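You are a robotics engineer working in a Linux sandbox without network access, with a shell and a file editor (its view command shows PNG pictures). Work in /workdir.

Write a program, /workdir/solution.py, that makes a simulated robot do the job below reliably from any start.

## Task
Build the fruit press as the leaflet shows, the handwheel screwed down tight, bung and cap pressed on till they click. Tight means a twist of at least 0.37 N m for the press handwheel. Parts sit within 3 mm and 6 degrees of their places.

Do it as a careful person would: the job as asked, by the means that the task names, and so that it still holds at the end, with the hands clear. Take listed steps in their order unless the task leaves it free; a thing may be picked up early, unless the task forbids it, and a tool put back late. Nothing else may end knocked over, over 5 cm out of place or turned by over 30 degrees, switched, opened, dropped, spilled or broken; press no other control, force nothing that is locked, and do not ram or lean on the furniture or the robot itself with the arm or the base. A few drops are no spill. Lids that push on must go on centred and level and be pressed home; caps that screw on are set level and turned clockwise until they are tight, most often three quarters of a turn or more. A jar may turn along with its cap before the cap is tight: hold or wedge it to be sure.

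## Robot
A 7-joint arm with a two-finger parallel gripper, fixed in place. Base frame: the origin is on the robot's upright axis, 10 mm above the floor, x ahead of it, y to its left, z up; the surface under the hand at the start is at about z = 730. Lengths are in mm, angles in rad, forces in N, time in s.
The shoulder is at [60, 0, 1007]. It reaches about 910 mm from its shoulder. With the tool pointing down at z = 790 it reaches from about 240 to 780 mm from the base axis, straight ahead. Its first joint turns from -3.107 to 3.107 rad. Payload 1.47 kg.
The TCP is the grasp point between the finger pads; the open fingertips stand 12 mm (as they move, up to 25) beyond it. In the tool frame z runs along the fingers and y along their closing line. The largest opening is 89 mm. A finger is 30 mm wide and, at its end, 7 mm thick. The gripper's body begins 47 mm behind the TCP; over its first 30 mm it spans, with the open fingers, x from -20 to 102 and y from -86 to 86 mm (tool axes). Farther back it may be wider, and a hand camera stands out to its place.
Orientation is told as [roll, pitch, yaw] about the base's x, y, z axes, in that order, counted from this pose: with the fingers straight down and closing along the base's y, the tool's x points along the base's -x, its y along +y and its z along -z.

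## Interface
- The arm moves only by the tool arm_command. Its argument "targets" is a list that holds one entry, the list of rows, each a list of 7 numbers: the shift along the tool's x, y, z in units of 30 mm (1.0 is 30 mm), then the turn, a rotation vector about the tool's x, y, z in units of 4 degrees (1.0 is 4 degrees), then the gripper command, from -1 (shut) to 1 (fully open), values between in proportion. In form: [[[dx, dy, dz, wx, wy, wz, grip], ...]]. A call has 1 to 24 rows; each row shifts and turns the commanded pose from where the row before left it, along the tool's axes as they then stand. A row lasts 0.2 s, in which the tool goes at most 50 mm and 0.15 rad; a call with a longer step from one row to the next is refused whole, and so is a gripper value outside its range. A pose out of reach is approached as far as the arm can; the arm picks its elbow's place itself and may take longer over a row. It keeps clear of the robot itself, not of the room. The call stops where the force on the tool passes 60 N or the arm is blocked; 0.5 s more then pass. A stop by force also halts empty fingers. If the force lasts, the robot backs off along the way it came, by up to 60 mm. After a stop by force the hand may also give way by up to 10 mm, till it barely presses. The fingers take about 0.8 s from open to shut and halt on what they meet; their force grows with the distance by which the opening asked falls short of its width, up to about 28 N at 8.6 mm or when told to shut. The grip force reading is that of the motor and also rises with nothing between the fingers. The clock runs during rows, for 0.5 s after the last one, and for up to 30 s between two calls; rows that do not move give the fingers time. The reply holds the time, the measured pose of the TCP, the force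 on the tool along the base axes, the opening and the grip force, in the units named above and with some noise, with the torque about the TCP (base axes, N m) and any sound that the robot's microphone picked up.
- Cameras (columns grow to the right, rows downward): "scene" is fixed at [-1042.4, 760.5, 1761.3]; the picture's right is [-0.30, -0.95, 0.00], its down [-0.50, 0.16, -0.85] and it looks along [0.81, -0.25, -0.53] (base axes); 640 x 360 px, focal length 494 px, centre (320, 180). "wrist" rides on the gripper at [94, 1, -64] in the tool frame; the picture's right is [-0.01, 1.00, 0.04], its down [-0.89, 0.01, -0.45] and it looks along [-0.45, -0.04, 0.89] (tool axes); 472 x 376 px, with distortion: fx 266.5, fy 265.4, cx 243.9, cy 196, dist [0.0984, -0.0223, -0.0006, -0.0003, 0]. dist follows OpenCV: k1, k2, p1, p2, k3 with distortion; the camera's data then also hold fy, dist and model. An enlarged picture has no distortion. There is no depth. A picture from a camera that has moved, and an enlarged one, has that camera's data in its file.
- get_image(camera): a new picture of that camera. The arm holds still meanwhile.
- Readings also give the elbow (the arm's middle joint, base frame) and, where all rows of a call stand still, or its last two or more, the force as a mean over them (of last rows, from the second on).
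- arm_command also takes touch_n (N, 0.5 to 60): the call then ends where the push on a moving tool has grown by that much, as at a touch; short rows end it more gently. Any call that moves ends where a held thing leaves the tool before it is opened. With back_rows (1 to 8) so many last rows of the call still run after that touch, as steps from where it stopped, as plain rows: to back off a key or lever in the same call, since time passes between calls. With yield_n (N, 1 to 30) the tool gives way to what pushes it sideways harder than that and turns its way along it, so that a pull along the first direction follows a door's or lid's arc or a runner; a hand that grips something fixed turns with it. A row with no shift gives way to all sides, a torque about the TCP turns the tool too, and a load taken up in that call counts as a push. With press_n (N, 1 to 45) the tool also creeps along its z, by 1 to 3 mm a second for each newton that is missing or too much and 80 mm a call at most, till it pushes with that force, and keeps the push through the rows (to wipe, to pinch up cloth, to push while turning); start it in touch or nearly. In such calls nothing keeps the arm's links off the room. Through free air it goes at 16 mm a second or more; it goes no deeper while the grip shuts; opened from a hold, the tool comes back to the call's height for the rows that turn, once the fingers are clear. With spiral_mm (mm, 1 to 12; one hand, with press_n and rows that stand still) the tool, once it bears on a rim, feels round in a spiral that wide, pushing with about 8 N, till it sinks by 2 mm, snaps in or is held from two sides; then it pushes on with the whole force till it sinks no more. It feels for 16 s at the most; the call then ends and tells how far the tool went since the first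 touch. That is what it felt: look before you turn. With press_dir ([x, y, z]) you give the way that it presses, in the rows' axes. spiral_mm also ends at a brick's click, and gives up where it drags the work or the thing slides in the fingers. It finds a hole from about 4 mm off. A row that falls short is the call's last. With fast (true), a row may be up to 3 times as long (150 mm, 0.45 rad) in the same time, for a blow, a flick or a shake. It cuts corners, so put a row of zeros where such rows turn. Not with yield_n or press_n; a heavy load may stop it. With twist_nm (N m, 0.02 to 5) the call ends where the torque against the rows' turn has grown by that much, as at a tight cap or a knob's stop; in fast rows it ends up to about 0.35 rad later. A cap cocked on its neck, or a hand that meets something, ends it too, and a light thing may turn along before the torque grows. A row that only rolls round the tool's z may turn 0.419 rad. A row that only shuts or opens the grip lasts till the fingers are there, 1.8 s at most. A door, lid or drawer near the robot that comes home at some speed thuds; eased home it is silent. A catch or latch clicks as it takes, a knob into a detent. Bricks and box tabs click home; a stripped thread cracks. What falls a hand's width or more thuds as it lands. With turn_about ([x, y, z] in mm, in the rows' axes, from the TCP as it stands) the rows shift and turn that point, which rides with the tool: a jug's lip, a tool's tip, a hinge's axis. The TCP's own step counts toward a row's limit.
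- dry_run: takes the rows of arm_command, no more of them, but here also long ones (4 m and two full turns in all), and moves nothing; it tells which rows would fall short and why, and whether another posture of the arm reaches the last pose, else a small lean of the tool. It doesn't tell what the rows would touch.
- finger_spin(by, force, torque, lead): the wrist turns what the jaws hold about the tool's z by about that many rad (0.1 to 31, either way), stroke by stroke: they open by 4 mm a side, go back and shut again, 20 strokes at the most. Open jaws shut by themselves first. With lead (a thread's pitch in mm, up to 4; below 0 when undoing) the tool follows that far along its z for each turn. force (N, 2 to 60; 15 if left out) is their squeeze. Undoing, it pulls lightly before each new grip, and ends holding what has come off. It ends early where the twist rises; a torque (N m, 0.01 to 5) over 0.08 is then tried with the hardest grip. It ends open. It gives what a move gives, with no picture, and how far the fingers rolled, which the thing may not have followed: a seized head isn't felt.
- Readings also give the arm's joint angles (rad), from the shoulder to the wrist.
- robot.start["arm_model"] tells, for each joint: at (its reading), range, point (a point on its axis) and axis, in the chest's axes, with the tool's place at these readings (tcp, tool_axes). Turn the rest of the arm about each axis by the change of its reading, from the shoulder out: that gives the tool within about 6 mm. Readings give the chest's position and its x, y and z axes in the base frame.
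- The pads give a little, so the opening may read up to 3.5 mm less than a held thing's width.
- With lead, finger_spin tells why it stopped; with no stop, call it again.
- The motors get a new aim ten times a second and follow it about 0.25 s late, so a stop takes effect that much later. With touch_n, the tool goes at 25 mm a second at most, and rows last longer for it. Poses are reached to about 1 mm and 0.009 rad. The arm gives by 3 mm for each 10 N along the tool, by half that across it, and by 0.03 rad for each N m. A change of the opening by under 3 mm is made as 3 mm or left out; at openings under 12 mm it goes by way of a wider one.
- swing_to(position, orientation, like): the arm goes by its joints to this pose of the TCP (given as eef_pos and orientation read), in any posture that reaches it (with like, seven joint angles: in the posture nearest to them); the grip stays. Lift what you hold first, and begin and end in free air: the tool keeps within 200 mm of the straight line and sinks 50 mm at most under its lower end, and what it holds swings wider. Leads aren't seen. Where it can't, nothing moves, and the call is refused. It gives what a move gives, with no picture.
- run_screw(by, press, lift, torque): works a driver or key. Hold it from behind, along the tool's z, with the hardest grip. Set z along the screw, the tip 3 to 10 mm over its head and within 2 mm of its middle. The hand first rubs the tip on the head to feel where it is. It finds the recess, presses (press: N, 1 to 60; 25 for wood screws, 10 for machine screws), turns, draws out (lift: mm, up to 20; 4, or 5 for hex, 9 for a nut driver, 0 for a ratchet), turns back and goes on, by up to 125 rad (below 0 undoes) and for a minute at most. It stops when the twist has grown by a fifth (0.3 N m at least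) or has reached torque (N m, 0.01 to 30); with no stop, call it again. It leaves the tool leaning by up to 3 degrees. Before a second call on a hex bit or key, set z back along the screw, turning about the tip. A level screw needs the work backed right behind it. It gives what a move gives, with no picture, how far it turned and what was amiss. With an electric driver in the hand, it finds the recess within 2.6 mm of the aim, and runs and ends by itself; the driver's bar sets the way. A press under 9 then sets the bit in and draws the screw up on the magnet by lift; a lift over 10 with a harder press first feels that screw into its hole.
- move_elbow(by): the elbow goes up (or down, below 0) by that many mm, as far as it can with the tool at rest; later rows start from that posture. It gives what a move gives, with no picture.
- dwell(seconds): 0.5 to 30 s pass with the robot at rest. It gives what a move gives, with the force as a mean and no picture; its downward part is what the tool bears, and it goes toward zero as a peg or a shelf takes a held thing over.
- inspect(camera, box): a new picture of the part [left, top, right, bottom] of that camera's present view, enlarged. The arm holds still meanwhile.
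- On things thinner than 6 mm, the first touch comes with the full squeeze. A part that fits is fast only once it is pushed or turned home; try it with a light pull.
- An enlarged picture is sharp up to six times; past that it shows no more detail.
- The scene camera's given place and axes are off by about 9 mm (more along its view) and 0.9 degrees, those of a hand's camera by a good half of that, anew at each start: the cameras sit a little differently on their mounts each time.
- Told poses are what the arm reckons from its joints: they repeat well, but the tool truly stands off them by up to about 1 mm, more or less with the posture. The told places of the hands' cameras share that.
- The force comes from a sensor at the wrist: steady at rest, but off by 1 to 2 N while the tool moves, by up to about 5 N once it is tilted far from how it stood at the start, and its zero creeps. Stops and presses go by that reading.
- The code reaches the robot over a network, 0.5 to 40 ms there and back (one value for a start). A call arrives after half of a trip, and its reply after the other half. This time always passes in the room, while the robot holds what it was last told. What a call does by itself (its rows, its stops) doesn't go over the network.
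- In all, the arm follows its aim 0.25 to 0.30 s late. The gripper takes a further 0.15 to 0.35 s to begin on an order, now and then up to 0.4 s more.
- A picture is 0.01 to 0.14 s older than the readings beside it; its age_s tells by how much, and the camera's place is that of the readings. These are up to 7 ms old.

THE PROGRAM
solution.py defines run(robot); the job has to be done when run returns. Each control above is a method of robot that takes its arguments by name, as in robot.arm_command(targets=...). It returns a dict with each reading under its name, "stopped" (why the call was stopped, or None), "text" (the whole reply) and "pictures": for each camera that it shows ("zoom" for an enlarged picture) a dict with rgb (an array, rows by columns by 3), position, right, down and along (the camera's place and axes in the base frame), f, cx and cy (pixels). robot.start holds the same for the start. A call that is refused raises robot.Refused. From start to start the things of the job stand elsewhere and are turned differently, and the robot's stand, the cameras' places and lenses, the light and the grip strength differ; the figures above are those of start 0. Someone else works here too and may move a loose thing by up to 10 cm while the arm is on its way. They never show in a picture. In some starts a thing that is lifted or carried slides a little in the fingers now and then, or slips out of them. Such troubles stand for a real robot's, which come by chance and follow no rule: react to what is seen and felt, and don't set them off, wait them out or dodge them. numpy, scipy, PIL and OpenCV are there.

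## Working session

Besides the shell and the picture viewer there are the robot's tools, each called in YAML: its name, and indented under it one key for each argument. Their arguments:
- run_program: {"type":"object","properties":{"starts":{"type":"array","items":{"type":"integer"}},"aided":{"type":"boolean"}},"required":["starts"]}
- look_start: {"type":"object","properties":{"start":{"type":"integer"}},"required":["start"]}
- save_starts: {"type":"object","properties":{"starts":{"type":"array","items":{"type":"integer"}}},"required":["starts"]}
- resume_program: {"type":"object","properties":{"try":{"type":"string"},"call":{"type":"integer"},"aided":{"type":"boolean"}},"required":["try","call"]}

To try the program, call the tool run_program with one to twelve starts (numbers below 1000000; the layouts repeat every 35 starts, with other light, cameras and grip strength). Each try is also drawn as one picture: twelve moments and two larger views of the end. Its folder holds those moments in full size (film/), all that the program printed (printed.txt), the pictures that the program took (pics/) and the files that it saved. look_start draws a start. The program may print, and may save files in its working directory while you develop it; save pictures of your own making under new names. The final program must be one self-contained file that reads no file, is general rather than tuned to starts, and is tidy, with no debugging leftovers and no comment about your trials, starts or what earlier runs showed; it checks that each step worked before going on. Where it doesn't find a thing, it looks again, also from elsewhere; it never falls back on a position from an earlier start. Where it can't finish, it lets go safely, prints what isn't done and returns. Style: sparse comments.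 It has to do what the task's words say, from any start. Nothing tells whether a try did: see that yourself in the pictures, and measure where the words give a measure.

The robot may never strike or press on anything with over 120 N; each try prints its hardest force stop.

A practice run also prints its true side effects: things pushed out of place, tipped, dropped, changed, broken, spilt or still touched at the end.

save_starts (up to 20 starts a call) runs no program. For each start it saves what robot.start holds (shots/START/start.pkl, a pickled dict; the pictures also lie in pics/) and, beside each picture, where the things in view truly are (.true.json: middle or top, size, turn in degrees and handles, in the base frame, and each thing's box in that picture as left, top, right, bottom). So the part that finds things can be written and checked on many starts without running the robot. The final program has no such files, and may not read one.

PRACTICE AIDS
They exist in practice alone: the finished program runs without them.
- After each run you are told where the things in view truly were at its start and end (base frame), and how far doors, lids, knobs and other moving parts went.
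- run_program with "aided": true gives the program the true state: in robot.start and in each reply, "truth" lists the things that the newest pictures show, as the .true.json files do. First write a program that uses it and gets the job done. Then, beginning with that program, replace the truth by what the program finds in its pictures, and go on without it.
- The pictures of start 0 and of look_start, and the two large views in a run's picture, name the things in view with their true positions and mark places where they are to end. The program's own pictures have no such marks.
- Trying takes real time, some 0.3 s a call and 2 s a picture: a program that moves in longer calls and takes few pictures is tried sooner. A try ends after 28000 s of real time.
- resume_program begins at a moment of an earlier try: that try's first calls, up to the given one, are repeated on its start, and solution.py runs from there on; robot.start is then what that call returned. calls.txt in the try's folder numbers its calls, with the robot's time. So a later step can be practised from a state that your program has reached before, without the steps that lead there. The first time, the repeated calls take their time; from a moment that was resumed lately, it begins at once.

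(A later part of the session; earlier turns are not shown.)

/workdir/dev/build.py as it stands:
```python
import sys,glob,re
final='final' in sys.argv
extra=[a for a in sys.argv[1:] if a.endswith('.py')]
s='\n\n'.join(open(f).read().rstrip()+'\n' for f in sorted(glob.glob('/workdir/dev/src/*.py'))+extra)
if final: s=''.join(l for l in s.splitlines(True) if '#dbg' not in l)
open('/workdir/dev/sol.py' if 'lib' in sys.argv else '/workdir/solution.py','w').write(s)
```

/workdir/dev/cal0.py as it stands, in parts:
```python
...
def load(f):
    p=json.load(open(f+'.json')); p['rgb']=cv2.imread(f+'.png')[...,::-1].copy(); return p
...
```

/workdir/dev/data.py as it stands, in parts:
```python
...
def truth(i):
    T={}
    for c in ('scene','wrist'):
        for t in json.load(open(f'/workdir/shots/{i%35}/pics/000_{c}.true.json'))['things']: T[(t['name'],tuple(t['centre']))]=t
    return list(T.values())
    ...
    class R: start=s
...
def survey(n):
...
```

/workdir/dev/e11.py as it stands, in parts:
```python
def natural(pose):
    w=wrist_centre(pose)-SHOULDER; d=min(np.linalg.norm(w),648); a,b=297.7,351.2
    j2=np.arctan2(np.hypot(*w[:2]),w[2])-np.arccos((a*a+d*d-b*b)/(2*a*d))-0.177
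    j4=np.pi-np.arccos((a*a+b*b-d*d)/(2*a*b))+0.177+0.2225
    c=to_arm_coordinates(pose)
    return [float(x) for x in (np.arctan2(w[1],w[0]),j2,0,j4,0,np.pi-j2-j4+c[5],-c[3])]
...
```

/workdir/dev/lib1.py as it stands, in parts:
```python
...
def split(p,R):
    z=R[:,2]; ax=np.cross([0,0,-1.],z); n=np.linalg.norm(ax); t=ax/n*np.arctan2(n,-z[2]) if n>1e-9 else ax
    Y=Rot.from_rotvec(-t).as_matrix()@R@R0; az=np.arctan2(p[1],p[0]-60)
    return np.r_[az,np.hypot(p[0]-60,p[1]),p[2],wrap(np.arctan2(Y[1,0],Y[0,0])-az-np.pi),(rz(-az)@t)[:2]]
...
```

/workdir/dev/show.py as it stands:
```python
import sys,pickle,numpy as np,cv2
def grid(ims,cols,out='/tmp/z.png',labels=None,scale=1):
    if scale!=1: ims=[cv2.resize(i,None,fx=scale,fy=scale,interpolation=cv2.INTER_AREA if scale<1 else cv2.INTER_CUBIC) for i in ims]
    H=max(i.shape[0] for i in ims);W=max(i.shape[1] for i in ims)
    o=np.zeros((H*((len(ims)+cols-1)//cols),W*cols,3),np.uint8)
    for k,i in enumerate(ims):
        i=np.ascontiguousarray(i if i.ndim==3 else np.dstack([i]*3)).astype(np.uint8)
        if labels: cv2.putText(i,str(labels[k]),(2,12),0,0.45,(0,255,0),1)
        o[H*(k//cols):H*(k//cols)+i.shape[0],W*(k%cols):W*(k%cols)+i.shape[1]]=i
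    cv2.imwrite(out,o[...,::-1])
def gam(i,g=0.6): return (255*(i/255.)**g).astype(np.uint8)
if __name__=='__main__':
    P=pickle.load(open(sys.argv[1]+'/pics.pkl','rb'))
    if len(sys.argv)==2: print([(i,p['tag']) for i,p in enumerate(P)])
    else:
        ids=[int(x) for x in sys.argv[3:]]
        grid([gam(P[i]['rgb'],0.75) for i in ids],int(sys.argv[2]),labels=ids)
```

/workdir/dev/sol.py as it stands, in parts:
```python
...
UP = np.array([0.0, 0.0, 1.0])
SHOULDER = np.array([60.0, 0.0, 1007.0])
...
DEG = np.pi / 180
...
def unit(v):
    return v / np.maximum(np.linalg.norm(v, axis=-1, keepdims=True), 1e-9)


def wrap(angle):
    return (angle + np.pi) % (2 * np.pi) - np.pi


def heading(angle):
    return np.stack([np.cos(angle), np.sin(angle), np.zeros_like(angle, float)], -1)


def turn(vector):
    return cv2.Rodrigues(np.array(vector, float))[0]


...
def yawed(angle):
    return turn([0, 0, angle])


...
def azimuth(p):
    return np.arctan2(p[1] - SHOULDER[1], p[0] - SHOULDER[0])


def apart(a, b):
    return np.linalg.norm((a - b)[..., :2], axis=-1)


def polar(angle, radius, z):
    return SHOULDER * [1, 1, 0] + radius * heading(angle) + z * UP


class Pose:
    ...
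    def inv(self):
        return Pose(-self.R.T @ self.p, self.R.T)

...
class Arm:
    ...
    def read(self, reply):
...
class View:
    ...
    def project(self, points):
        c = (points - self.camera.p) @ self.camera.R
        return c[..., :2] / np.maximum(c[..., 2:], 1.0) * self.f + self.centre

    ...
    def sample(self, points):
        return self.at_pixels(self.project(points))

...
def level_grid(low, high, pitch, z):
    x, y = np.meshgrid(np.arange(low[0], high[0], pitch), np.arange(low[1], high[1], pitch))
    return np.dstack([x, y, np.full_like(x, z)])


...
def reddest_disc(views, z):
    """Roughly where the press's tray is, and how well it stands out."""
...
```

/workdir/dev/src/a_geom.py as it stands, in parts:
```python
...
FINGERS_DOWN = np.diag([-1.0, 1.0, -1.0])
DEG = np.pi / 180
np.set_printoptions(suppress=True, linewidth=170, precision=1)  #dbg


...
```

```bash
cd /workdir
cat > dev/src/d_solids.py <<'E'
class Box:
    def __init__(self, low, high):
        self.middle = (np.array(low, float) + high) / 2
        self.half = abs(self.middle - low)

    def corners(self, grow=0.0):
        return self.middle + (self.half + grow) * list(itertools.product((-1, 1), repeat=3))

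    def distance(self, points):
        d = abs(points - self.middle) - self.half
        return np.linalg.norm(d.clip(0), axis=-1) + d.max(-1).clip(None, 0)

    def edges(self, eye, spacing):
        """Rows of point and direction along the edges."""
        rows = []
        for a, b in itertools.combinations(self.corners(), 2):
            if np.count_nonzero(a != b) == 1:
                t = fractions(np.linalg.norm(b - a), spacing)
                rows.append(np.c_[a + t * (b - a), 0 * t + unit(b - a)])
        return np.vstack(rows)


class Tube:
    def __init__(self, outer, inner, bottom, top):
        self.outer, self.inner, self.bottom, self.top = outer, inner, bottom, top

    def distance(self, points):
        r, z = np.hypot(points[..., 0], points[..., 1]), points[..., 2]
        across = np.maximum(r - self.outer, self.inner - r) if self.inner else r - self.outer
        along = np.maximum(z - self.top, self.bottom - z)
        return np.hypot(across.clip(0), along.clip(0)) + np.maximum(across, along).clip(None, 0)

    def edges(self, eye, spacing):
        rows = []
        for r, z in itertools.product({self.outer, self.inner} - {0}, (self.bottom, self.top)):
            a = 2 * np.pi * fractions(2 * np.pi * r, spacing)[:, 0]
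            rows.append(np.c_[r * heading(a) + z * UP, heading(a + np.pi / 2)])
        if np.hypot(*eye[:2]) > self.outer:
            z = self.bottom + (self.top - self.bottom) * fractions(self.top - self.bottom, spacing)
            for side in (-1, 1):
                a = np.arctan2(eye[1], eye[0]) + side * np.arccos(self.outer / np.hypot(*eye[:2]))
                rows.append(np.c_[self.outer * heading(a) + z * UP, 0 * z + UP])
        return np.vstack(rows)


class Copies:
    """A solid put at a pose, and repeated evenly round the z axis."""

    def __init__(self, solid, pose=Pose(), count=1):
        self.solid, self.pose, self.count = solid, pose, count

    def distance(self, points):
        if self.count > 1:
            angle = wrap(np.arctan2(points[..., 1], points[..., 0]) * self.count) / self.count
            points = np.hypot(points[..., :1], points[..., 1:2]) * heading(angle) + points * UP
        return self.solid.distance(self.pose.inv() @ points)

    def edges(self, eye, spacing):
        rows = []
        for k in range(self.count):
            pose = Pose(R=yawed(2 * np.pi * k / self.count)) @ self.pose
            own = self.solid.edges(pose.inv() @ eye, spacing)
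            rows.append(np.c_[pose @ own[:, :3], own[:, 3:] @ pose.R.T])
        return np.vstack(rows)


def fractions(length, spacing):
    n = int(length / spacing) + 1
    return (np.arange(n)[:, None] + 0.5) / n


# Shapes at the kit's nominal size; the true size is measured on the base.
FLOOR, SOCKET_TOP, SOCKET_RADIUS, DRAIN_RADIUS, DRAIN_TOP, SPINDLE_TOP = 34.0, 48.0, 57.0, 83.7, 44.6, 188.4
RACK_SLOTS = [np.array([x, y, 6.0]) for x in (-84, -42, 0, 42, 84) for y in (-32, 32)]
STAVE = Box([-5, -14, 0], [5, 14, 90])
RACK = Box([-105, -64, 0], [105, 64, 19])
SHAPES = {
    "base": [Tube(106.4, 100.5, 28, 52.5), Tube(103, 0, 29, FLOOR), Tube(6, 0, 30, 187), Tube(4.5, 0, 180, SPINDLE_TOP),
             Copies(Tube(10.8, 8.3, 30, DRAIN_TOP), Pose([DRAIN_RADIUS, 0, 0])),
             *[Copies(Box([x0, y0, 30], [x1, y1, SOCKET_TOP]), count=10) for x0, x1, y0, y1 in
               ((62.7, 67.1, -8.7, 8.7), (46.9, 51.3, -8.7, 8.7), (53, 61, 14.9, 17.3), (53, 61, -17.3, -14.9))]],
    "bung": [Tube(10.25, 0, 9, 38), Tube(8, 0, 0, 10)],
    "drain grid": [Tube(43.5, 9, 0, 2.6), Tube(11.8, 7, 0, 16)],
    "stave": [STAVE],
    "hoop": [Tube(65.5, 54.7, 17.5, 20.5), Tube(69, 65, 0, 18)],
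    "pressing plate": [Tube(48, 12, 0, 13), Tube(17.4, 6.7, 0, 60)],
    "block": [Tube(25.7, 6.8, 0, 20)],
    "thrust ring": [Tube(17, 6.6, 0, 8)],
    "handwheel": [Tube(13.7, 6.2, 0, 18), Copies(Tube(6.6, 0, 0, 18), Pose([21.3, 0, 0]), 6)],
    "cap": [Tube(10.65, 0, 0, 20)],
    "rack": [RACK],
    "full rack": [RACK, *[Copies(STAVE, Pose(slot)) for slot in RACK_SLOTS]],
}


class Thing:
    def __init__(self, kind, pose, size):
        self.kind, self.pose, self.size = kind, pose, size
        self.solids = SHAPES[kind]
        self.frame = np.vstack([solid.edges(UP, 6.0)[:, :3] for solid in self.solids])
        self.bounds = Box(self.frame.min(0), self.frame.max(0))

    def at(self, points):
        return self.pose @ (self.size * np.asarray(points, float))

    @property
    def middle(self):
        return self.at(self.bounds.middle)

    @property
    def radius(self):
        return self.size * np.linalg.norm(self.frame - self.bounds.middle, axis=1).max()

    def distance(self, points):
        own = self.pose.inv() @ points / self.size
        return self.size * np.min([solid.distance(own) for solid in self.solids], axis=0)

    def outline(self, eye, spacing, others=()):
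        """Points and directions of the edges that show from eye."""
        own_eye = self.pose.inv() @ eye / self.size
        edges = np.vstack([solid.edges(own_eye, spacing) for solid in self.solids])
        points, along = self.at(edges[:, :3]), edges[:, 3:] @ self.pose.R.T
        rays = unit(eye - points)
        shows = np.linalg.norm(np.cross(along, rays), axis=1) > 0.3
        for thing in (self, *others):
            nearest = ((thing.middle - points) * rays).sum(1)
            miss = np.linalg.norm(points + nearest[:, None] * rays - thing.middle, axis=1)
            chord = np.sqrt((thing.radius ** 2 - miss ** 2).clip(0))
            way = (nearest - chord).clip(0)
            for k in range(30):
                live = np.flatnonzero(shows & (way < nearest + chord))
                if not len(live):
                    break
                gap = thing.distance(points[live] + way[live, None] * rays[live])
                shows[live] = gap > -0.1
                way[live] += np.maximum(gap + 0.3, 0.7 + 0.25 * k)
        return points[shows], along[shows]


def fingertip(opening):
    """How far the fingertips stand beyond the TCP."""
    return float(np.interp(opening, [25, 50, 70, 89], [25.5, 23.3, 19.3, 12.9]))


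def finger_solids(opening):
    tip, y = fingertip(opening), opening / 2
    parts = ((15, y, y + 7, tip - 18, tip), (16, y, y + 13, tip - 62, tip - 15),
             (17, y * 0.7, y + 26, tip - 75, tip - 42))
    return [Box([-x, side * y0, z0], [x, side * y1, z1]) for x, y0, y1, z0, z1 in parts for side in (-1, 1)]
E
cat > dev/src/e_find.py <<'E'
class EdgeMap:
    """Edge directions on level planes over a patch of the table, fused from many views."""

    def __init__(self, views, low, high, table, pitch=1.5):
        self.grid, self.pitch, self.levels = level_grid(low, high, pitch, table), pitch, {}
        self.windows = []
        for view in views:
            seen = view.sample(self.grid[::8, ::8])[1] | view.sample(self.grid[::8, ::8] + 100 * UP)[1]
            x, y, w, h = 8 * np.array(cv2.boundingRect(seen.astype(np.uint8)))
            if min(w, h) > 8:
                self.windows.append((view, np.s_[y:y + h, x:x + w]))

    def level(self, z):
        """Doubled edge angles as two channels, then the colour as three."""
        if z not in self.levels:
            total = np.zeros(self.grid.shape[:2] + (6,), np.float32)
            for view, window in self.windows:
                tone, usable = view.sample(self.grid[window] + z * UP)
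                gx, gy = cv2.Sobel(tone, -1, 1, 0) / 4, cv2.Sobel(tone, -1, 0, 1) / 4
                xx, yy, xy = (np.einsum("ijk,ijk->ij", a, b) for a, b in ((gx, gx), (gy, gy), (gx, gy)))
                energy = np.maximum(xx + yy, 0.5 * cv2.dilate(xx + yy, None)) + 0.03
                usable = cv2.erode(usable.astype(np.float32), None)
                total[window] += usable[..., None] * np.dstack([(xx - yy) / energy, 2 * xy / energy, tone, usable])
            self.levels[z] = total[..., :5] / np.maximum(total[..., 5:], 1)
        return self.levels[z]

    def correlate(self, image, points, weights):
        cells = points[:, :2] / self.pitch
        half = int(abs(cells).max()) + 2
        x, y = (cells.round().astype(int) + half).T
        result = []
        for channel, weight in zip(cv2.split(image), weights):
            kernel = np.zeros((2 * half + 1,) * 2, np.float32)
            np.add.at(kernel, (y, x), weight)
            result.append(cv2.filter2D(channel, -1, kernel, borderType=cv2.BORDER_CONSTANT))
        return result

    def match(self, thing):
        """For each cell, how well the outline of a thing at the origin fits when shifted there."""
        points, along = thing.outline(1e4 * UP, self.pitch)
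        doubled = 2 * np.arctan2(along[:, 0], -along[:, 1])
        heights, score = 3 * (points[:, 2] / 3).round(), 0
        for z in np.unique(heights):
            here = heights == z
            if here.mean() > 0.04:
                weights = np.cos(doubled[here]), np.sin(doubled[here])
                score = score + sum(self.correlate(self.level(z)[..., :2], points[here], weights))
        return score / len(points)

    def candidates(self, kind, size, poses, count, allowed=True):
        best, which = np.zeros(self.grid.shape[:2], np.float32), 0
        for k, pose in enumerate(poses):
            score = self.match(Thing(kind, pose, size)) * allowed
            best, which = np.maximum(best, score), np.where(score > best, k, which)
        found = []
        for _ in range(count):
            _, score, _, (x, y) = cv2.minMaxLoc(best)
            found.append((score, Thing(kind, poses[which[y, x]] + self.grid[y, x], size)))
            cv2.circle(best, (x, y), int(15 / self.pitch), 0, -1)
        return found


def edge_profiles(thing, view, reach, others):
    """Colour steps across the thing's outline, and how shift, turn and growth move that outline."""
    points, along = thing.outline(view.camera.p, np.clip(thing.radius / 30, 1, 2.5), others)
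    rays = unit(points - view.camera.p)
    across = unit(np.cross(rays, along))
    line = points[:, None] + np.linspace(-1.2, 1.2, 49)[:, None] * reach * across[:, None]
    if not len(points):
        return np.zeros((0, 41)), np.zeros((0, 7))
    tones, usable = zip(*[view.sample(line + step * along[:, None]) for step in (-0.8, -0.4, 0, 0.4, 0.8)])
    tone = cv2.GaussianBlur(np.mean(tones, 0), (7, 1), 1.2)
    lag = int(np.clip(round(10 / reach), 1, 4))
    steps = np.linalg.norm(np.roll(tone, lag, 1) - np.roll(tone, -lag, 1), axis=2)[:, 4:-4]
    arm = points - thing.pose.p
    motion = np.c_[across, np.cross(arm, across), (arm * across).sum(1)]
    keep = np.all(usable, axis=(0, 2))
    return steps[keep], motion[keep]


def fit(thing, views, freedom, reaches=(4, 2, 1.5), others=()):
    """Moves thing onto its edges in the views, and returns the share of its outline that shows.

    The rows of freedom are likely changes: shift, turn about the thing's origin and growth.
    """
    done, support = np.zeros(len(freedom)), 0.0
    random = np.random.default_rng(0)
    for reach in reaches:
        steps, motion = map(np.vstack, zip(*[edge_profiles(thing, view, reach, others) for view in views]))
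        if len(steps) < 25:
            return 0.0
        slope, rows, pitch = motion @ freedom.T, np.arange(len(steps)), reach / 20
        merit = steps / (steps.max(1, keepdims=True) + 0.08)
        merit = np.pad(merit - merit.mean(1, keepdims=True), ((0, 0), (1, 1)))
        spread = np.linalg.cholesky(np.linalg.inv(slope.T @ slope / len(slope) * (4 / reach) ** 2 + np.eye(len(done))))
        some, x = rows[::len(rows) // 700 + 1], np.zeros(len(done))
        for scale in (1, 0.5, 0.2):
            trials = np.vstack([x, x + scale * random.normal(size=(500, len(x))) @ spread.T])
            cells = (slope[some] @ trials.T / pitch + 21.5).clip(0, 42).astype(int)
            x = trials[np.argmax(merit[some[:, None], cells].mean(0) - 0.002 * ((trials + done) ** 2).sum(1))]
        left, middle, right = steps[:, :-2], steps[:, 1:-1], steps[:, 2:]
        places = pitch * (np.arange(-19, 20) + (right - left) / np.maximum(4 * middle - 2 * (left + right), 1e-6))
        peaks = ((middle > left) & (middle >= right)) * middle / (0.5 * middle.max(1, keepdims=True) + 0.5 * middle + 0.05)
        for _ in range(6):
            near = peaks / (1 + ((places - (slope @ x)[:, None]) / (0.3 * reach)) ** 2) ** 2
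            pick = near.argmax(1)
            weighted = slope.T * near[rows, pick]
            x = np.linalg.solve(weighted @ slope + np.eye(len(x)), weighted @ places[rows, pick] - done)
        change, done, support = x @ freedom, done + x, near[rows, pick].mean()
        thing.pose = Pose(thing.pose.p + change[:3], turn(change[3:6]) @ thing.pose.R)
        thing.size *= 1 + change[6]
    return support


def freedom(level=0.0, height=0.0, tilt=0.0, yaw=0.0, growth=0.0):
    rows = np.diag([level, level, height, tilt, tilt, yaw, growth])
    return rows[rows.any(1)]
E
cat >> dev/data.py <<'E'
def overlay(v,things,scale=2,others=(),g=.7,crop=None):
    im=cv2.resize(gam(v.rgb,g),None,fx=scale,fy=scale,interpolation=cv2.INTER_CUBIC)
    for t in things:
        p,a=t.outline(v.camera.p,2.0,[o for o in others if o is not t])
        for u in (v.project(p)+.5)*scale-.5:
            x,y=int(round(u[0])),int(round(u[1]))
            if 0<=x<im.shape[1] and 0<=y<im.shape[0]: im[y,x]=(0,255,255)
    if crop:
        u=(v.project(things[0].middle)*scale).astype(int); im=np.pad(im,((crop,crop),(crop,crop),(0,0)))[max(u[1],0):u[1]+2*crop,max(u[0],0):u[0]+2*crop]
    return im
E
cat > /tmp/a.py <<'E'
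import sys; sys.path.insert(0,'/workdir/dev')
from data import *
ims=[]
for n in [0,2,3,4]:
    wide,zoom,tiles,c,z=survey(n); t0=time.time()
    c,_=reddest_disc(wide,z+45)
    em=EdgeMap(zoom,c-140,c+140,z)
    near=apart(em.grid,c)<25
    sc,b=max((em.candidates('base',s,[Pose()],1,near)[0] for s in np.arange(.9,1.09,.01)),key=lambda f:f[0])
    sc2,b=em.candidates('base',b.size,[Pose(R=yawed(a)) for a in np.arange(0,360,2)*DEG],1,near)[0]
    p0=b.pose.p.copy(); t1=time.time()
    q=fit(b,zoom,freedom(2,.5,0,.03,.01))
    print(n,round(sc,2),round(sc2,2),round(q,2),p0,b.pose.p,round(b.pose.yaw/DEG,1),round(b.size,4),round(t1-t0,1),round(time.time()-t1,1))
    ims.append(overlay(zoom[1],[b],1.6))
grid(ims,2)
E
python3 /tmp/a.py
```

```text
0 0.44 0.64 0.42 [419.5 338.  729.9] [419.9 338.6 729.3] -117.5 1.0177 11.7 1.1
2 0.41 0.61 0.4 [474.5 382.5 749.3] [474.4 382.4 750.5] -96.9 0.9276 11.4 0.9
cal 4848 [  3.8  -1.1   3.3  -2.3  -1.8   2.5 731.5] 0.35
3 0.42 0.61 0.46 [436.  501.5 731.5] [436.7 502.6 730.5] -98.3 0.9843 11.4 1.2
cal 4539 [ -2.7   2.2  -2.3   3.9  -2.8  -4.6 734.5] 0.6
4 0.37 0.59 0.4 [523.  242.5 734.5] [524.  243.  732.8] -121.7 0.9421 12.1 1.1
```

View /tmp/z.png

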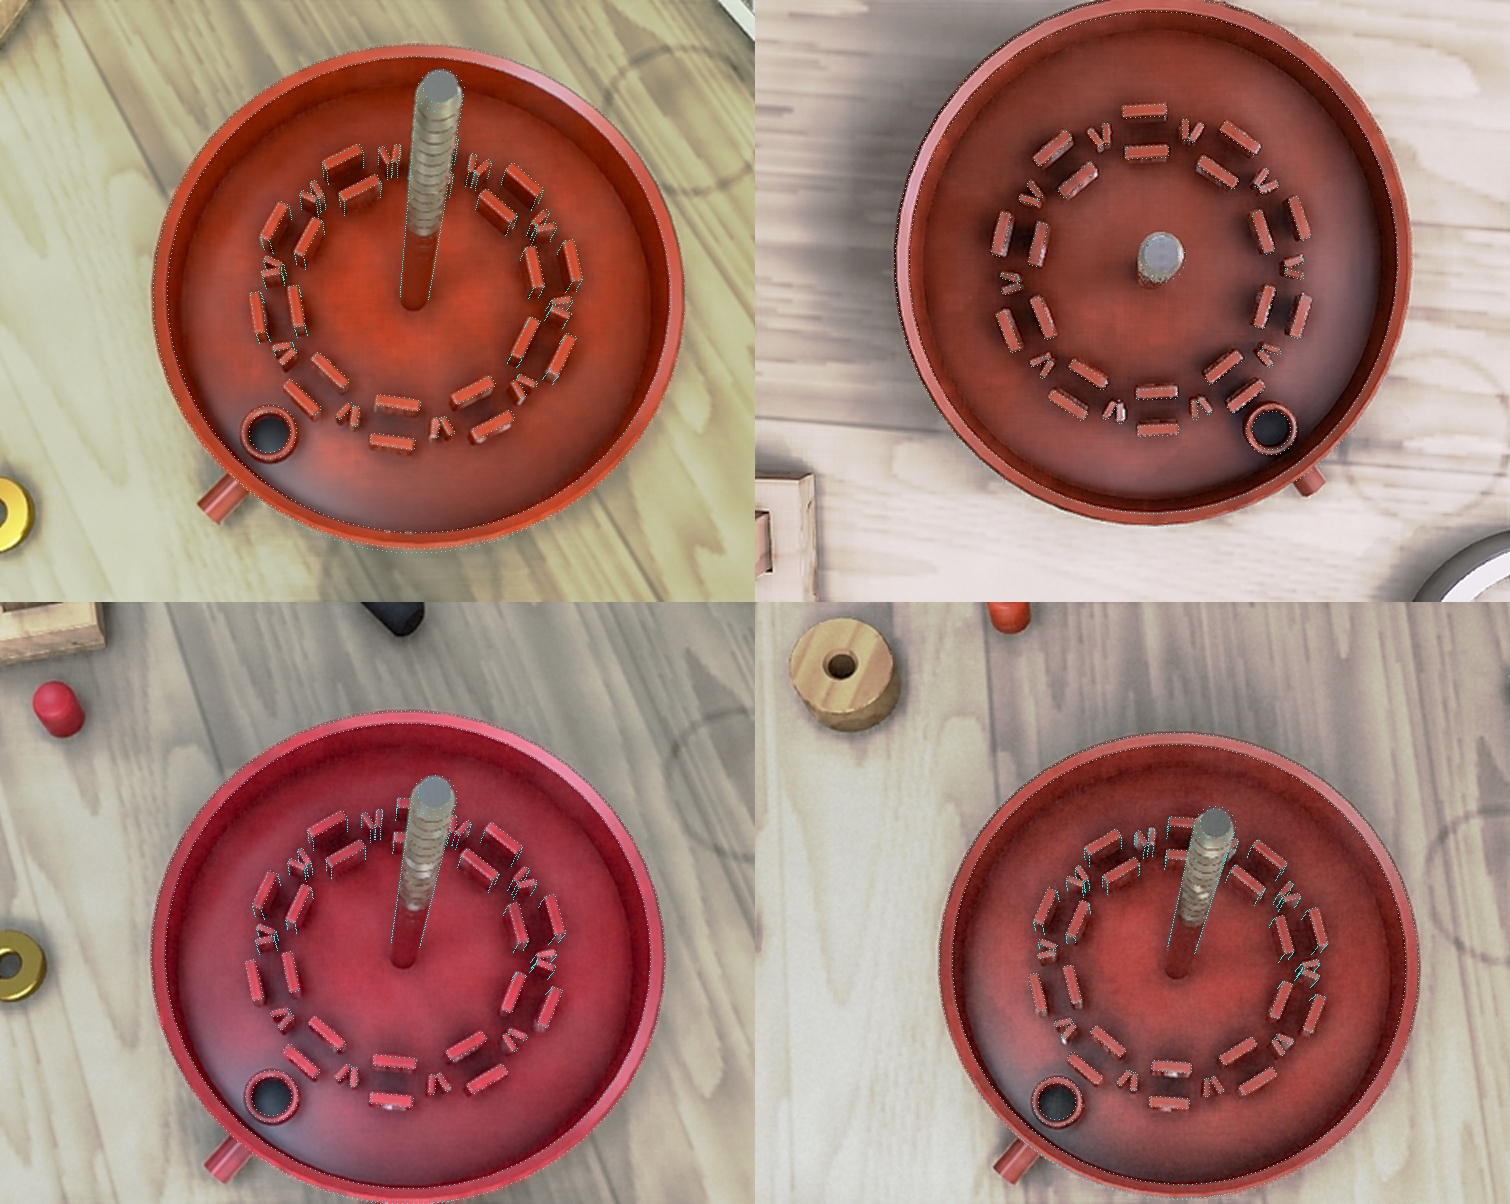

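```bash
cd /workdir && python3 - <<'E'
import re
p='dev/src/d_solids.py'; s=open(p).read()
s=s.replace('''        rows = []
        for a, b in itertools.combinations(self.corners(), 2):
            if np.count_nonzero(a != b) == 1:
                t = fractions(np.linalg.norm(b - a), spacing)
                rows.append(np.c_[a + t * (b - a), 0 * t + unit(b - a)])
        return np.vstack(rows)
''','''        rows = []
        for axis, along in enumerate(np.eye(3)):
            starts = self.corners()[CORNERS[:, axis] < 0]
            length = 2 * self.half[axis]
            points = (starts[:, None] + fractions(length, spacing) * length * along).reshape(-1, 3)
            rows.append(np.hstack([points, 0 * points + along]))
        return np.vstack(rows)
''').replace("* list(itertools.product((-1, 1), repeat=3))","* CORNERS")
open(p,'w').write(s)
p='dev/src/a_geom.py'; s=open(p).read()
s=s.replace("DEG = np.pi / 180\n","DEG = np.pi / 180\nCORNERS = np.array(list(itertools.product((-1, 1), repeat=3)))\n")
open(p,'w').write(s)
p='dev/src/e_find.py'; s=open(p).read()
a=s.index('    def match(self'); b=s.index('def edge_profiles')
s=s[:a]+'''    def match(self, points, along):
        """For each cell, how well an outline round the origin fits when shifted there."""
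        doubled = 2 * np.arctan2(along[:, 0], -along[:, 1])
        heights, score = 3 * (points[:, 2] / 3).round(), 0
        for z in np.unique(heights):
            here = heights == z
            if here.mean() > 0.04:
                weights = np.cos(doubled[here]), np.sin(doubled[here])
                score = score + sum(self.correlate(self.level(z)[..., :2], points[here], weights))
        return score / len(points)

    def candidates(self, model, yaws, count, weight=1.0):
        """The best places and their scores for a thing that rests as the model does."""
        points, along = model.outline(1e4 * UP, self.pitch)
        best, best_yaw = np.zeros(self.grid.shape[:2]), 0
        for yaw in yaws:
            score = self.match(points @ yawed(-yaw), along @ yawed(-yaw)) * weight
            best, best_yaw = np.maximum(best, score), np.where(score > best, yaw, best_yaw)
        found = []
        for _ in range(count):
            _, score, _, (x, y) = cv2.minMaxLoc(best)
            found.append((score, Thing(model.kind, Pose(self.grid[y, x], yawed(best_yaw[y, x])) @ model.pose, model.size)))
            cv2.circle(best, (x, y), int(15 / self.pitch), 0, -1)
        return found


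'''+s[b:]
open(p,'w').write(s)
E
cat >> dev/data.py <<'E'
def getbase(n):
    wide,zoom,tiles,c,z=survey(n)
    c,_=reddest_disc(wide,z+45)
    em=EdgeMap(zoom,c-140,c+140,z)
    near=apart(em.grid,c)<25
    sc,b=max((em.candidates(Thing('base',Pose(),s),[0],1,near)[0] for s in np.arange(.9,1.09,.01)),key=lambda f:f[0])
    sc2,b=em.candidates(Thing('base',Pose(),b.size),np.arange(0,360,2)*DEG,1,near)[0]
    b.q=fit(b,zoom,freedom(2,.5,0,.03,.01))
    return wide,zoom,tiles,b,z
GOOD=[n for n in range(35) if n not in (6,9,16,24,29,34)]
E
cat > /tmp/a.py <<'E'
import sys; sys.path.insert(0,'/workdir/dev')
from data import *
SHAPES['rim']=[Tube(106.4,100.5,52.4,52.5)]
SHAPES['walls']=[Copies(Box([x0, y0, 47.99], [x1, y1, 48]), count=10) for x0, x1, y0, y1 in ((62.7, 67.1, -8.7, 8.7), (46.9, 51.3, -8.7, 8.7))]
SHAPES['tip']=[Tube(4.5,0,-.01,0)]
SHAPES['rod']=[Tube(6,0,-50,50)]
SHAPES['collar']=[Tube(10.8,8.3,-.01,0)]
for n in GOOD[int(sys.argv[1])::2]:
    wide,zoom,tiles,b,z=getbase(n); T=truth(n)
    st=[t['size'] for t in T if t['name']=='basket hoop']
    o=f'{b.size:.3f} n{n:2d} v{len(zoom)} {st[:1]} dz {b.pose.p[2]-z:.1f}'
    for k,h in (('rim',52.5),('walls',48)):
        t=Thing(k,b.pose,b.size); fit(t,zoom,freedom(2,3,0,.03,.02),(2,1.5,1.5)); o+=f' | {k} s {t.size:.3f} z {t.at([0,0,h])[2]-z:.1f}'
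    s=t.size
    t=Thing('tip',b.pose+UP*188.4*b.size,b.size); fit(t,zoom,freedom(2,3,0,0,.1),(2,1.5,1)); o+=f' | tip r {t.size*4.5:.2f} z {t.pose.p[2]-z:.1f} /s {(t.pose.p[2]-z)/s:.1f} {(t.pose.p-b.pose.p)[:2]}'
    t=Thing('rod',b.pose+UP*135*b.size,b.size); fit(t,zoom,freedom(2,0,0,0,.1),(2,1.5,1)); o+=f' rod {t.size*6:.2f}'
    t=Thing('collar',Pose(b.at([83.7,0,44.6])),b.size); fit(t,zoom,freedom(2,3,0,0,.1),(2,1.5,1)); o+=f' | col {t.size:.2f} z {t.pose.p[2]-z:.1f} {(b.pose.inv()@t.pose.p)[:2]/s}'
    print(o,flush=True)
E
export OMP_NUM_THREADS=1; (python3 /tmp/a.py 0 > /tmp/o0 & sleep 1; python3 /tmp/a.py 1 > /tmp/o1; wait); cat /tmp/o0 /tmp/o1 | grep -v ^cal | sort
```

```text
0.928 n 2 v5 [[129.0, 129.0, 19.0]] dz 1.2 | rim s 0.928 z 50.0 | walls s 0.927 z 45.9 | tip r 4.32 z 176.4 /s 190.4 [ 0.6 -0.2] rod 5.57 | col 0.94 z 41.6 [84.2  0.1]
0.932 n31 v7 [[128.0, 128.0, 19.0]] dz -0.9 | rim s 0.933 z 47.7 | walls s 0.931 z 43.9 | tip r 4.41 z 175.7 /s 188.6 [ 0.4 -0. ] rod 5.61 | col 0.96 z 40.0 [84.   0.3]
0.934 n23 v7 [[128.0, 128.0, 19.0]] dz -1.4 | rim s 0.936 z 47.1 | walls s 0.934 z 43.2 | tip r 4.47 z 175.2 /s 187.6 [ 0.1 -0.1] rod 5.65 | col 0.96 z 38.9 [84.2  0.1]
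0.938 n21 v6 [[130.0, 130.0, 19.0]] dz -0.7 | rim s 0.937 z 48.6 | walls s 0.941 z 43.7 | tip r 4.38 z 177.5 /s 188.7 [ 0.4 -0.2] rod 5.66 | col 0.98 z 40.4 [83.8  0.2]
0.939 n11 v7 [[129.0, 129.0, 19.0]] dz -1.1 | rim s 0.940 z 48.1 | walls s 0.940 z 44.0 | tip r 4.45 z 176.0 /s 187.2 [-0.4 -0.5] rod 5.74 | col 0.97 z 40.1 [83.6  0.4]
0.941 n13 v7 [[130.0, 130.0, 19.0]] dz -0.7 | rim s 0.941 z 48.6 | walls s 0.940 z 44.4 | tip r 4.20 z 176.6 /s 187.9 [ 0.3 -0. ] rod 5.62 | col 0.97 z 40.6 [83.9  0.4]
0.942 n 4 v7 [[129.0, 129.0, 19.0]] dz -1.7 | rim s 0.944 z 47.4 | walls s 0.942 z 43.7 | tip r 4.26 z 176.1 /s 186.9 [-0.2  0. ] rod 5.68 | col 0.97 z 39.3 [84.   0.1]
0.947 n 8 v7 [[131.0, 131.0, 19.0]] dz -0.6 | rim s 0.948 z 49.0 | walls s 0.949 z 45.0 | tip r 4.41 z 178.9 /s 188.4 [ 0.1 -0. ] rod 5.87 | col 0.98 z 41.2 [84.   0.1]
0.947 n26 v7 [[130.0, 130.0, 19.0]] dz -1.7 | rim s 0.947 z 47.7 | walls s 0.949 z 43.4 | tip r 4.50 z 177.3 /s 186.9 [0.2 0.5] rod 5.81 | col 0.98 z 39.4 [83.7  0.1]
0.950 n20 v7 [[131.0, 131.0, 19.0]] dz -1.2 | rim s 0.951 z 48.3 | walls s 0.950 z 44.4 | tip r 4.27 z 178.7 /s 188.1 [0.1 0. ] rod 5.77 | col 0.98 z 40.7 [84.1  0.2]
0.952 n33 v7 [[131.0, 131.0, 19.0]] dz -1.1 | rim s 0.953 z 48.8 | walls s 0.951 z 44.7 | tip r 4.37 z 178.8 /s 187.9 [ 0.1 -0.1] rod 5.73 | col 0.99 z 40.6 [83.9  0.2]
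0.953 n18 v7 [[132.0, 132.0, 20.0]] dz -1.5 | rim s 0.955 z 48.0 | walls s 0.954 z 44.1 | tip r 4.40 z 180.1 /s 188.9 [-0.3  0.4] rod 5.78 | col 0.99 z 40.5 [83.8  0.2]
0.956 n10 v7 [[131.0, 131.0, 20.0]] dz -1.6 | rim s 0.957 z 48.2 | walls s 0.956 z 44.2 | tip r 4.32 z 179.0 /s 187.4 [-0.2  0.4] rod 5.71 | col 0.98 z 40.0 [84. -0.]
0.956 n28 v7 [[132.0, 132.0, 20.0]] dz -1.0 | rim s 0.957 z 49.1 | walls s 0.955 z 44.9 | tip r 4.35 z 179.7 /s 188.1 [0.3 0.2] rod 5.72 | col 0.99 z 40.6 [83.8  0.1]
0.957 n15 v7 [[132.0, 132.0, 20.0]] dz -0.8 | rim s 0.959 z 49.1 | walls s 0.959 z 45.1 | tip r 4.64 z 180.9 /s 188.7 [ 0.1 -0.2] rod 5.80 | col 0.98 z 40.9 [83.4  0.3]
0.959 n 7 v7 [[132.0, 132.0, 20.0]] dz -1.4 | rim s 0.959 z 49.0 | walls s 0.960 z 44.9 | tip r 4.65 z 179.9 /s 187.4 [0.5 0.4] rod 5.88 | col 0.99 z 40.8 [83.8  0.1]
0.959 n12 v7 [[132.0, 132.0, 20.0]] dz -1.3 | rim s 0.960 z 48.9 | walls s 0.958 z 44.7 | tip r 4.38 z 179.9 /s 187.7 [-0.2 -0. ] rod 5.75 | col 0.99 z 41.0 [83.8  0.2]
0.961 n14 v7 [[133.0, 133.0, 20.0]] dz -0.8 | rim s 0.959 z 50.4 | walls s 0.962 z 45.2 | tip r 4.41 z 180.8 /s 187.9 [0.2 0.1] rod 5.82 | col 0.99 z 42.3 [83.8 -0.2]
0.961 n27 v6 [[132.0, 132.0, 20.0]] dz -0.8 | rim s 0.962 z 49.3 | walls s 0.962 z 45.5 | tip r 4.54 z 181.3 /s 188.5 [-0.1  0. ] rod 5.80 | col 0.99 z 41.1 [84.   0.2]
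0.967 n25 v6 [[133.0, 133.0, 20.0]] dz -0.6 | rim s 0.968 z 50.0 | walls s 0.967 z 45.9 | tip r 4.47 z 182.5 /s 188.7 [ 0.2 -0.1] rod 5.87 | col 1.00 z 41.6 [83.8  0.2]
0.973 n32 v7 [[134.0, 134.0, 20.0]] dz -1.2 | rim s 0.974 z 49.6 | walls s 0.974 z 45.3 | tip r 4.45 z 182.9 /s 187.9 [-0.   0.1] rod 5.87 | col 1.01 z 40.9 [84.   0.2]
0.984 n 3 v7 [[136.0, 136.0, 20.0]] dz -0.9 | rim s 0.985 z 50.7 | walls s 0.984 z 46.3 | tip r 4.50 z 185.5 /s 188.4 [-0.1 -0. ] rod 5.96 | col 1.01 z 41.7 [84.   0.1]
0.989 n22 v7 [[137.0, 137.0, 20.0]] dz -0.8 | rim s 0.990 z 50.9 | walls s 0.993 z 46.2 | tip r 4.66 z 185.7 /s 187.1 [ 0.3 -0. ] rod 6.04 | col 1.02 z 42.1 [83.7  0. ]
0.991 n 5 v6 [[137.0, 137.0, 20.0]] dz -1.0 | rim s 0.991 z 50.8 | walls s 0.995 z 46.3 | tip r 4.76 z 186.6 /s 187.6 [ 0.4 -0.2] rod 6.05 | col 1.03 z 42.4 [83.9  0.1]
1.006 n17 v7 [[139.0, 139.0, 21.0]] dz -0.7 | rim s 1.007 z 52.2 | walls s 1.006 z 47.5 | tip r 4.60 z 188.8 /s 187.7 [ 0.1 -0.1] rod 6.05 | col 1.03 z 43.1 [84.1  0.2]
1.016 n30 v7 [[140.0, 140.0, 21.0]] dz -1.6 | rim s 1.016 z 51.7 | walls s 1.017 z 47.1 | tip r 4.67 z 190.4 /s 187.2 [0.1 0.3] rod 6.17 | col 1.06 z 42.9 [83.8  0.3]
1.018 n 0 v7 [[140.0, 140.0, 21.0]] dz -0.6 | rim s 1.019 z 52.5 | walls s 1.018 z 48.5 | tip r 4.88 z 192.1 /s 188.6 [0.5 0.2] rod 6.22 | col 1.04 z 44.0 [83.9  0. ]
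1.022 n19 v7 [[140.0, 140.0, 21.0]] dz -1.7 | rim s 1.024 z 51.6 | walls s 1.021 z 47.4 | tip r 4.70 z 190.5 /s 186.6 [ 0.2 -0. ] rod 6.11 | col 1.05 z 42.8 [83.9  0.1]
1.026 n 1 v7 [[141.0, 141.0, 21.0]] dz -1.5 | rim s 1.027 z 52.1 | walls s 1.026 z 47.8 | tip r 5.14 z 192.5 /s 187.6 [0.2 0.4] rod 6.26 | col 1.07 z 43.3 [83.9  0.1]
```

```bash
cd /workdir && python3 - <<'E'
p='dev/src/d_solids.py'; s=open(p).read()
s=s.replace("34.0, 48.0, 57.0, 83.7, 44.6, 188.4","33.0, 47.0, 57.0, 84.0, 42.7, 188.0").replace("Tube(106.4, 100.5, 28, 52.5), Tube(103, 0, 29, FLOOR), Tube(6, 0, 30, 187), Tube(4.5, 0, 180","Tube(106.6, 100.7, 28, 51.5), Tube(103, 0, 29, FLOOR), Tube(6, 0, 30, 186.6), Tube(4.6, 0, 180").replace("Tube(10.8, 8.3, 30","Tube(11.1, 8.55, 30").replace("(62.7, 67.1, -8.7, 8.7), (46.9, 51.3, -8.7, 8.7)","(62.8, 67.2, -8.7, 8.7), (47, 51.4, -8.7, 8.7)")
open(p,'w').write(s)
E
cat > /tmp/a.py <<'E'
import sys; sys.path.insert(0,'/workdir/dev')
from data import *
NAME={'hoop':'basket hoop','block':'pressing block'}
for n in GOOD[int(sys.argv[1])::2]:
    wide,zoom,tiles,b,z=getbase(n); T=truth(n); s=b.size; t0=time.time()
    arc=np.array([polar(azimuth(b.pose.p)+a,r,0) for a in np.linspace(-1.5,1.5,13) for r in (200,950)])
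    em=EdgeMap(tiles,arc.min(0),arc.max(0),z)
    free=(apart(em.grid,b.pose.p)>110*s)&(abs(apart(em.grid,SHOULDER)-570)<360)
    o=f'n{n:2d}'; found=[b]
    for k,cnt,yaws in (('full rack',1,np.arange(0,180,4)),('hoop',1,[0]),('pressing plate',1,[0]),('drain grid',1,[0]),('block',2,[0]),('handwheel',1,np.arange(0,60,10)),('thrust ring',1,[0]),('bung',1,np.arange(0,360,15)),('cap',1,[0])):
        rest=Pose([-19*s,0,10.25*s],turn([0,np.pi/2,0])) if k=='bung' else Pose()
        C=em.candidates(Thing(k,rest,s),np.array(yaws)*DEG,cnt+3,free)
        tr=np.array([t['centre'] for t in T if t['name']==NAME.get(k,k)]).reshape(-1,3)
        o+=f' | {k[-5:]}'
        for sc,t in C[:cnt]:
            free&=apart(em.grid,t.middle)>t.radius*(.55 if k=='full rack' else 1); found.append(t)
            if k=='full rack': free&=t.distance(em.grid)>5
            o+=f' {sc:.2f}'+('!' if len(tr) and apart(tr,t.middle).min()>4 else '')
        o+='/%.2f'%max([sc for sc,t in C[cnt:] if apart(t.middle,found[-1].middle)>t.radius and apart(t.middle,found[-2].middle)>t.radius]+[0])
    print(o,round(time.time()-t0),flush=True)
    pickle.dump([(t.kind,t.pose.p,t.pose.R,t.size) for t in found],open(f'/tmp/found{n}.pkl','wb'))
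E
export OMP_NUM_THREADS=1; (python3 /tmp/a.py 0 > /tmp/o0 & sleep 1; python3 /tmp/a.py 1 > /tmp/o1; wait); cat /tmp/o0 /tmp/o1 | grep -v ^cal | sort
```

```text
n 0 |  rack 0.52/0.00 | hoop 0.70/0.00 | plate 0.56/0.30 |  grid 0.70/0.29 | block 0.60 0.52/0.35 | wheel 0.41/0.00 |  ring 0.56/0.43 | bung 0.43/0.42 | cap 0.49/0.39 27
n 1 |  rack 0.36/0.00 | hoop 0.68/0.00 | plate 0.55/0.28 |  grid 0.71/0.24 | block 0.51 0.49/0.37 | wheel 0.36/0.00 |  ring 0.56/0.49 | bung 0.34/0.33 | cap 0.59/0.38 21
n 2 |  rack 0.45/0.00 | hoop 0.67/0.00 | plate 0.47/0.25 |  grid 0.51/0.35 | block 0.53 0.49/0.37 | wheel 0.25/0.15 |  ring 0.58/0.40 | bung 0.42/0.36 | cap 0.61/0.27 29
n 3 |  rack 0.51/0.00 | hoop 0.69/0.00 | plate 0.56/0.27 |  grid 0.69/0.30 | block 0.52 0.50/0.35 | wheel 0.29/0.00 |  ring 0.71/0.48 | bung 0.49/0.38 | cap 0.66/0.38 26
n 4 |  rack 0.39/0.25 | hoop 0.59/0.00 | plate 0.54/0.24 |  grid 0.53/0.31 | block 0.53 0.51/0.41 | wheel 0.43/0.00 |  ring 0.55/0.40 | bung 0.40/0.39 | cap 0.72/0.34 26
n 5 |  rack 0.57/0.00 | hoop 0.64/0.00 | plate 0.55/0.21 |  grid 0.58/0.21 | block 0.64 0.54/0.39 | wheel 0.38/0.00 |  ring 0.54/0.33 | bung 0.43/0.41 | cap 0.44/0.33 24
n 7 |  rack 0.41/0.00 | hoop 0.72/0.00 | plate 0.64/0.25 |  grid 0.67/0.38 | block 0.65 0.53/0.44 | wheel 0.31/0.00 |  ring 0.75/0.46 | bung 0.39/0.35 | cap 0.49/0.40 31
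n 8 |  rack 0.51/0.00 | hoop 0.67/0.00 | plate 0.54/0.24 |  grid 0.64/0.30 | block 0.58 0.56/0.46 | wheel 0.39/0.00 |  ring 0.58/0.48 | bung 0.38/0.36 | cap 0.71/0.38 29
n10 |  rack 0.51/0.00 | hoop 0.72/0.00 | plate 0.54/0.27 |  grid 0.56/0.33 | block 0.50! 0.43/0.36 | wheel 0.39/0.00 |  ring 0.58/0.43 | bung 0.37/0.34 | cap 0.62/0.31 27
n11 |  rack 0.39/0.00 | hoop 0.58/0.00 | plate 0.60/0.25 |  grid 0.67/0.38 | block 0.61 0.55/0.38 | wheel 0.40/0.00 |  ring 0.50/0.42 | bung 0.35/0.34 | cap 0.51/0.36 31
n12 |  rack 0.44/0.00 | hoop 0.72/0.00 | plate 0.54/0.28 |  grid 0.62/0.27 | block 0.55 0.49/0.31 | wheel 0.27/0.16 |  ring 0.67/0.41 | bung 0.33/0.31 | cap 0.63/0.31 26
n13 |  rack 0.43/0.00 | hoop 0.60/0.00 | plate 0.45/0.21 |  grid 0.30!/0.30 | block 0.52 0.51/0.38 | wheel 0.44/0.00 |  ring 0.55/0.40 | bung 0.47/0.31 | cap 0.76/0.29 25
n14 |  rack 0.50/0.00 | hoop 0.66/0.00 | plate 0.60/0.26 |  grid 0.58/0.29 | block 0.55 0.55/0.37 | wheel 0.36/0.20 |  ring 0.66/0.36 | bung 0.35/0.34 | cap 0.67/0.39 27
n15 |  rack 0.41/0.00 | hoop 0.67/0.00 | plate 0.57/0.30 |  grid 0.53/0.27 | block 0.51 0.47/0.38 | wheel 0.35/0.00 |  ring 0.69/0.35 | bung 0.29/0.28 | cap 0.59/0.33 24
n17 |  rack 0.39/0.20 | hoop 0.71/0.00 | plate 0.47/0.23 |  grid 0.48/0.37 | block 0.58 0.52/0.40 | wheel 0.35/0.17 |  ring 0.64/0.53 | bung 0.43/0.38 | cap 0.63/0.40 27
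n18 |  rack 0.49/0.00 | hoop 0.60/0.00 | plate 0.52/0.27 |  grid 0.52/0.30 | block 0.55 0.49/0.40 | wheel 0.44/0.00 |  ring 0.73/0.36 | bung 0.38/0.35 | cap 0.69/0.38 28
n19 |  rack 0.43/0.00 | hoop 0.67/0.00 | plate 0.49/0.25 |  grid 0.58/0.39 | block 0.54 0.53/0.36 | wheel 0.36/0.00 |  ring 0.77/0.36 | bung 0.33/0.29 | cap 0.56/0.31 28
n20 |  rack 0.44/0.00 | hoop 0.68/0.00 | plate 0.61/0.27 |  grid 0.67/0.34 | block 0.56 0.46/0.39 | wheel 0.39/0.00 |  ring 0.69/0.44 | bung 0.38/0.33 | cap 0.52/0.30 28
n21 |  rack 0.52/0.00 | hoop 0.65/0.00 | plate 0.66/0.26 |  grid 0.68/0.35 | block 0.55 0.48/0.43 | wheel 0.40/0.17 |  ring 0.66/0.36 | bung 0.37/0.35 | cap 0.63/0.40 28
n22 |  rack 0.46/0.00 | hoop 0.63/0.00 | plate 0.61/0.25 |  grid 0.60/0.29 | block 0.53 0.46/0.37 | wheel 0.36/0.00 |  ring 0.73/0.40 | bung 0.49/0.31 | cap 0.62/0.33 25
n23 |  rack 0.47/0.00 | hoop 0.66/0.00 | plate 0.59/0.34 |  grid 0.66/0.41 | block 0.58 0.52/0.35 | wheel 0.36/0.00 |  ring 0.65/0.45 | bung 0.40/0.37 | cap 0.71/0.35 26
n25 |  rack 0.41/0.00 | hoop 0.71/0.00 | plate 0.53/0.21 |  grid 0.59/0.26 | block 0.63 0.60/0.40 | wheel 0.34/0.00 |  ring 0.64/0.43 | bung 0.40/0.37 | cap 0.58/0.39 27
n26 |  rack 0.47/0.00 | hoop 0.70/0.00 | plate 0.58/0.24 |  grid 0.55/0.31 | block 0.62 0.51/0.40 | wheel 0.41/0.00 |  ring 0.75/0.40 | bung 0.43/0.34 | cap 0.59/0.32 25
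n27 |  rack 0.49/0.00 | hoop 0.66/0.00 | plate 0.65/0.28 |  grid 0.62/0.28 | block 0.63 0.53/0.36 | wheel 0.36/0.00 |  ring 0.58/0.35 | bung 0.38/0.37 | cap 0.59/0.32 25
n28 |  rack 0.53/0.00 | hoop 0.72/0.00 | plate 0.52/0.28 |  grid 0.61/0.26 | block 0.55 0.53/0.34 | wheel 0.36/0.00 |  ring 0.66/0.31 | bung 0.32/0.32 | cap 0.67/0.35 19
n30 |  rack 0.46/0.00 | hoop 0.64/0.00 | plate 0.57/0.29 |  grid 0.58/0.41 | block 0.53 0.48/0.36 | wheel 0.41/0.00 |  ring 0.75/0.35 | bung 0.33/0.32 | cap 0.55/0.31 23
n31 |  rack 0.37/0.00 | hoop 0.69/0.00 | plate 0.53/0.24 |  grid 0.51/0.37 | block 0.52 0.50/0.38 | wheel 0.37/0.00 |  ring 0.58/0.35 | bung 0.42/0.33 | cap 0.60/0.37 24
n32 |  rack 0.55/0.00 | hoop 0.69/0.00 | plate 0.52/0.27 |  grid 0.64/0.29 | block 0.53 0.50/0.38 | wheel 0.34/0.00 |  ring 0.61/0.44 | bung 0.39/0.32 | cap 0.62/0.35 23
n33 |  rack 0.41/0.00 | hoop 0.69/0.00 | plate 0.56/0.24 |  grid 0.68/0.28 | block 0.57 0.51/0.41 | wheel 0.34/0.00 |  ring 0.49/0.37 | bung 0.38/0.35 | cap 0.63/0.30 23
```

```bash
cd /workdir && cat >> dev/data.py <<'E'
def loadfound(n): return [Thing(k,Pose(p,R),s) for k,p,R,s in pickle.load(open(f'/tmp/found{n}.pkl','rb'))]
def seeing(V,t): return sorted([v for v in V if v.sample(t.at(t.bounds.corners())[None])[1].all()],key=lambda v:apart(v.camera.p,t.middle))
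def crop(v,p,r,size=110):
    u=v.project(p); h=v.f*r/np.linalg.norm(p-v.camera.p); k=size/2/h
    return gam(cv2.warpAffine(v.rgb,np.array([[k,0,size/2-k*u[0]],[0,k,size/2-k*u[1]]]),(size,size),flags=cv2.INTER_CUBIC),.7)
E
cat > /tmp/b.py <<'E'
import sys; sys.path.insert(0,'/workdir/dev')
from data import *
ims=[];L=[]
for n in GOOD:
    wide,zoom,tiles,c,z=survey(n)
    for t in loadfound(n):
        if t.kind in('handwheel','bung','cap'):
            V=seeing(tiles,t); ims.append(crop(V[-1],t.middle,36,125) if V else np.zeros((9,9,3))); L.append(f'{n} {len(V)}')
grid(ims,12,labels=L)
E
python3 /tmp/b.py
```

```text
(no output)
```

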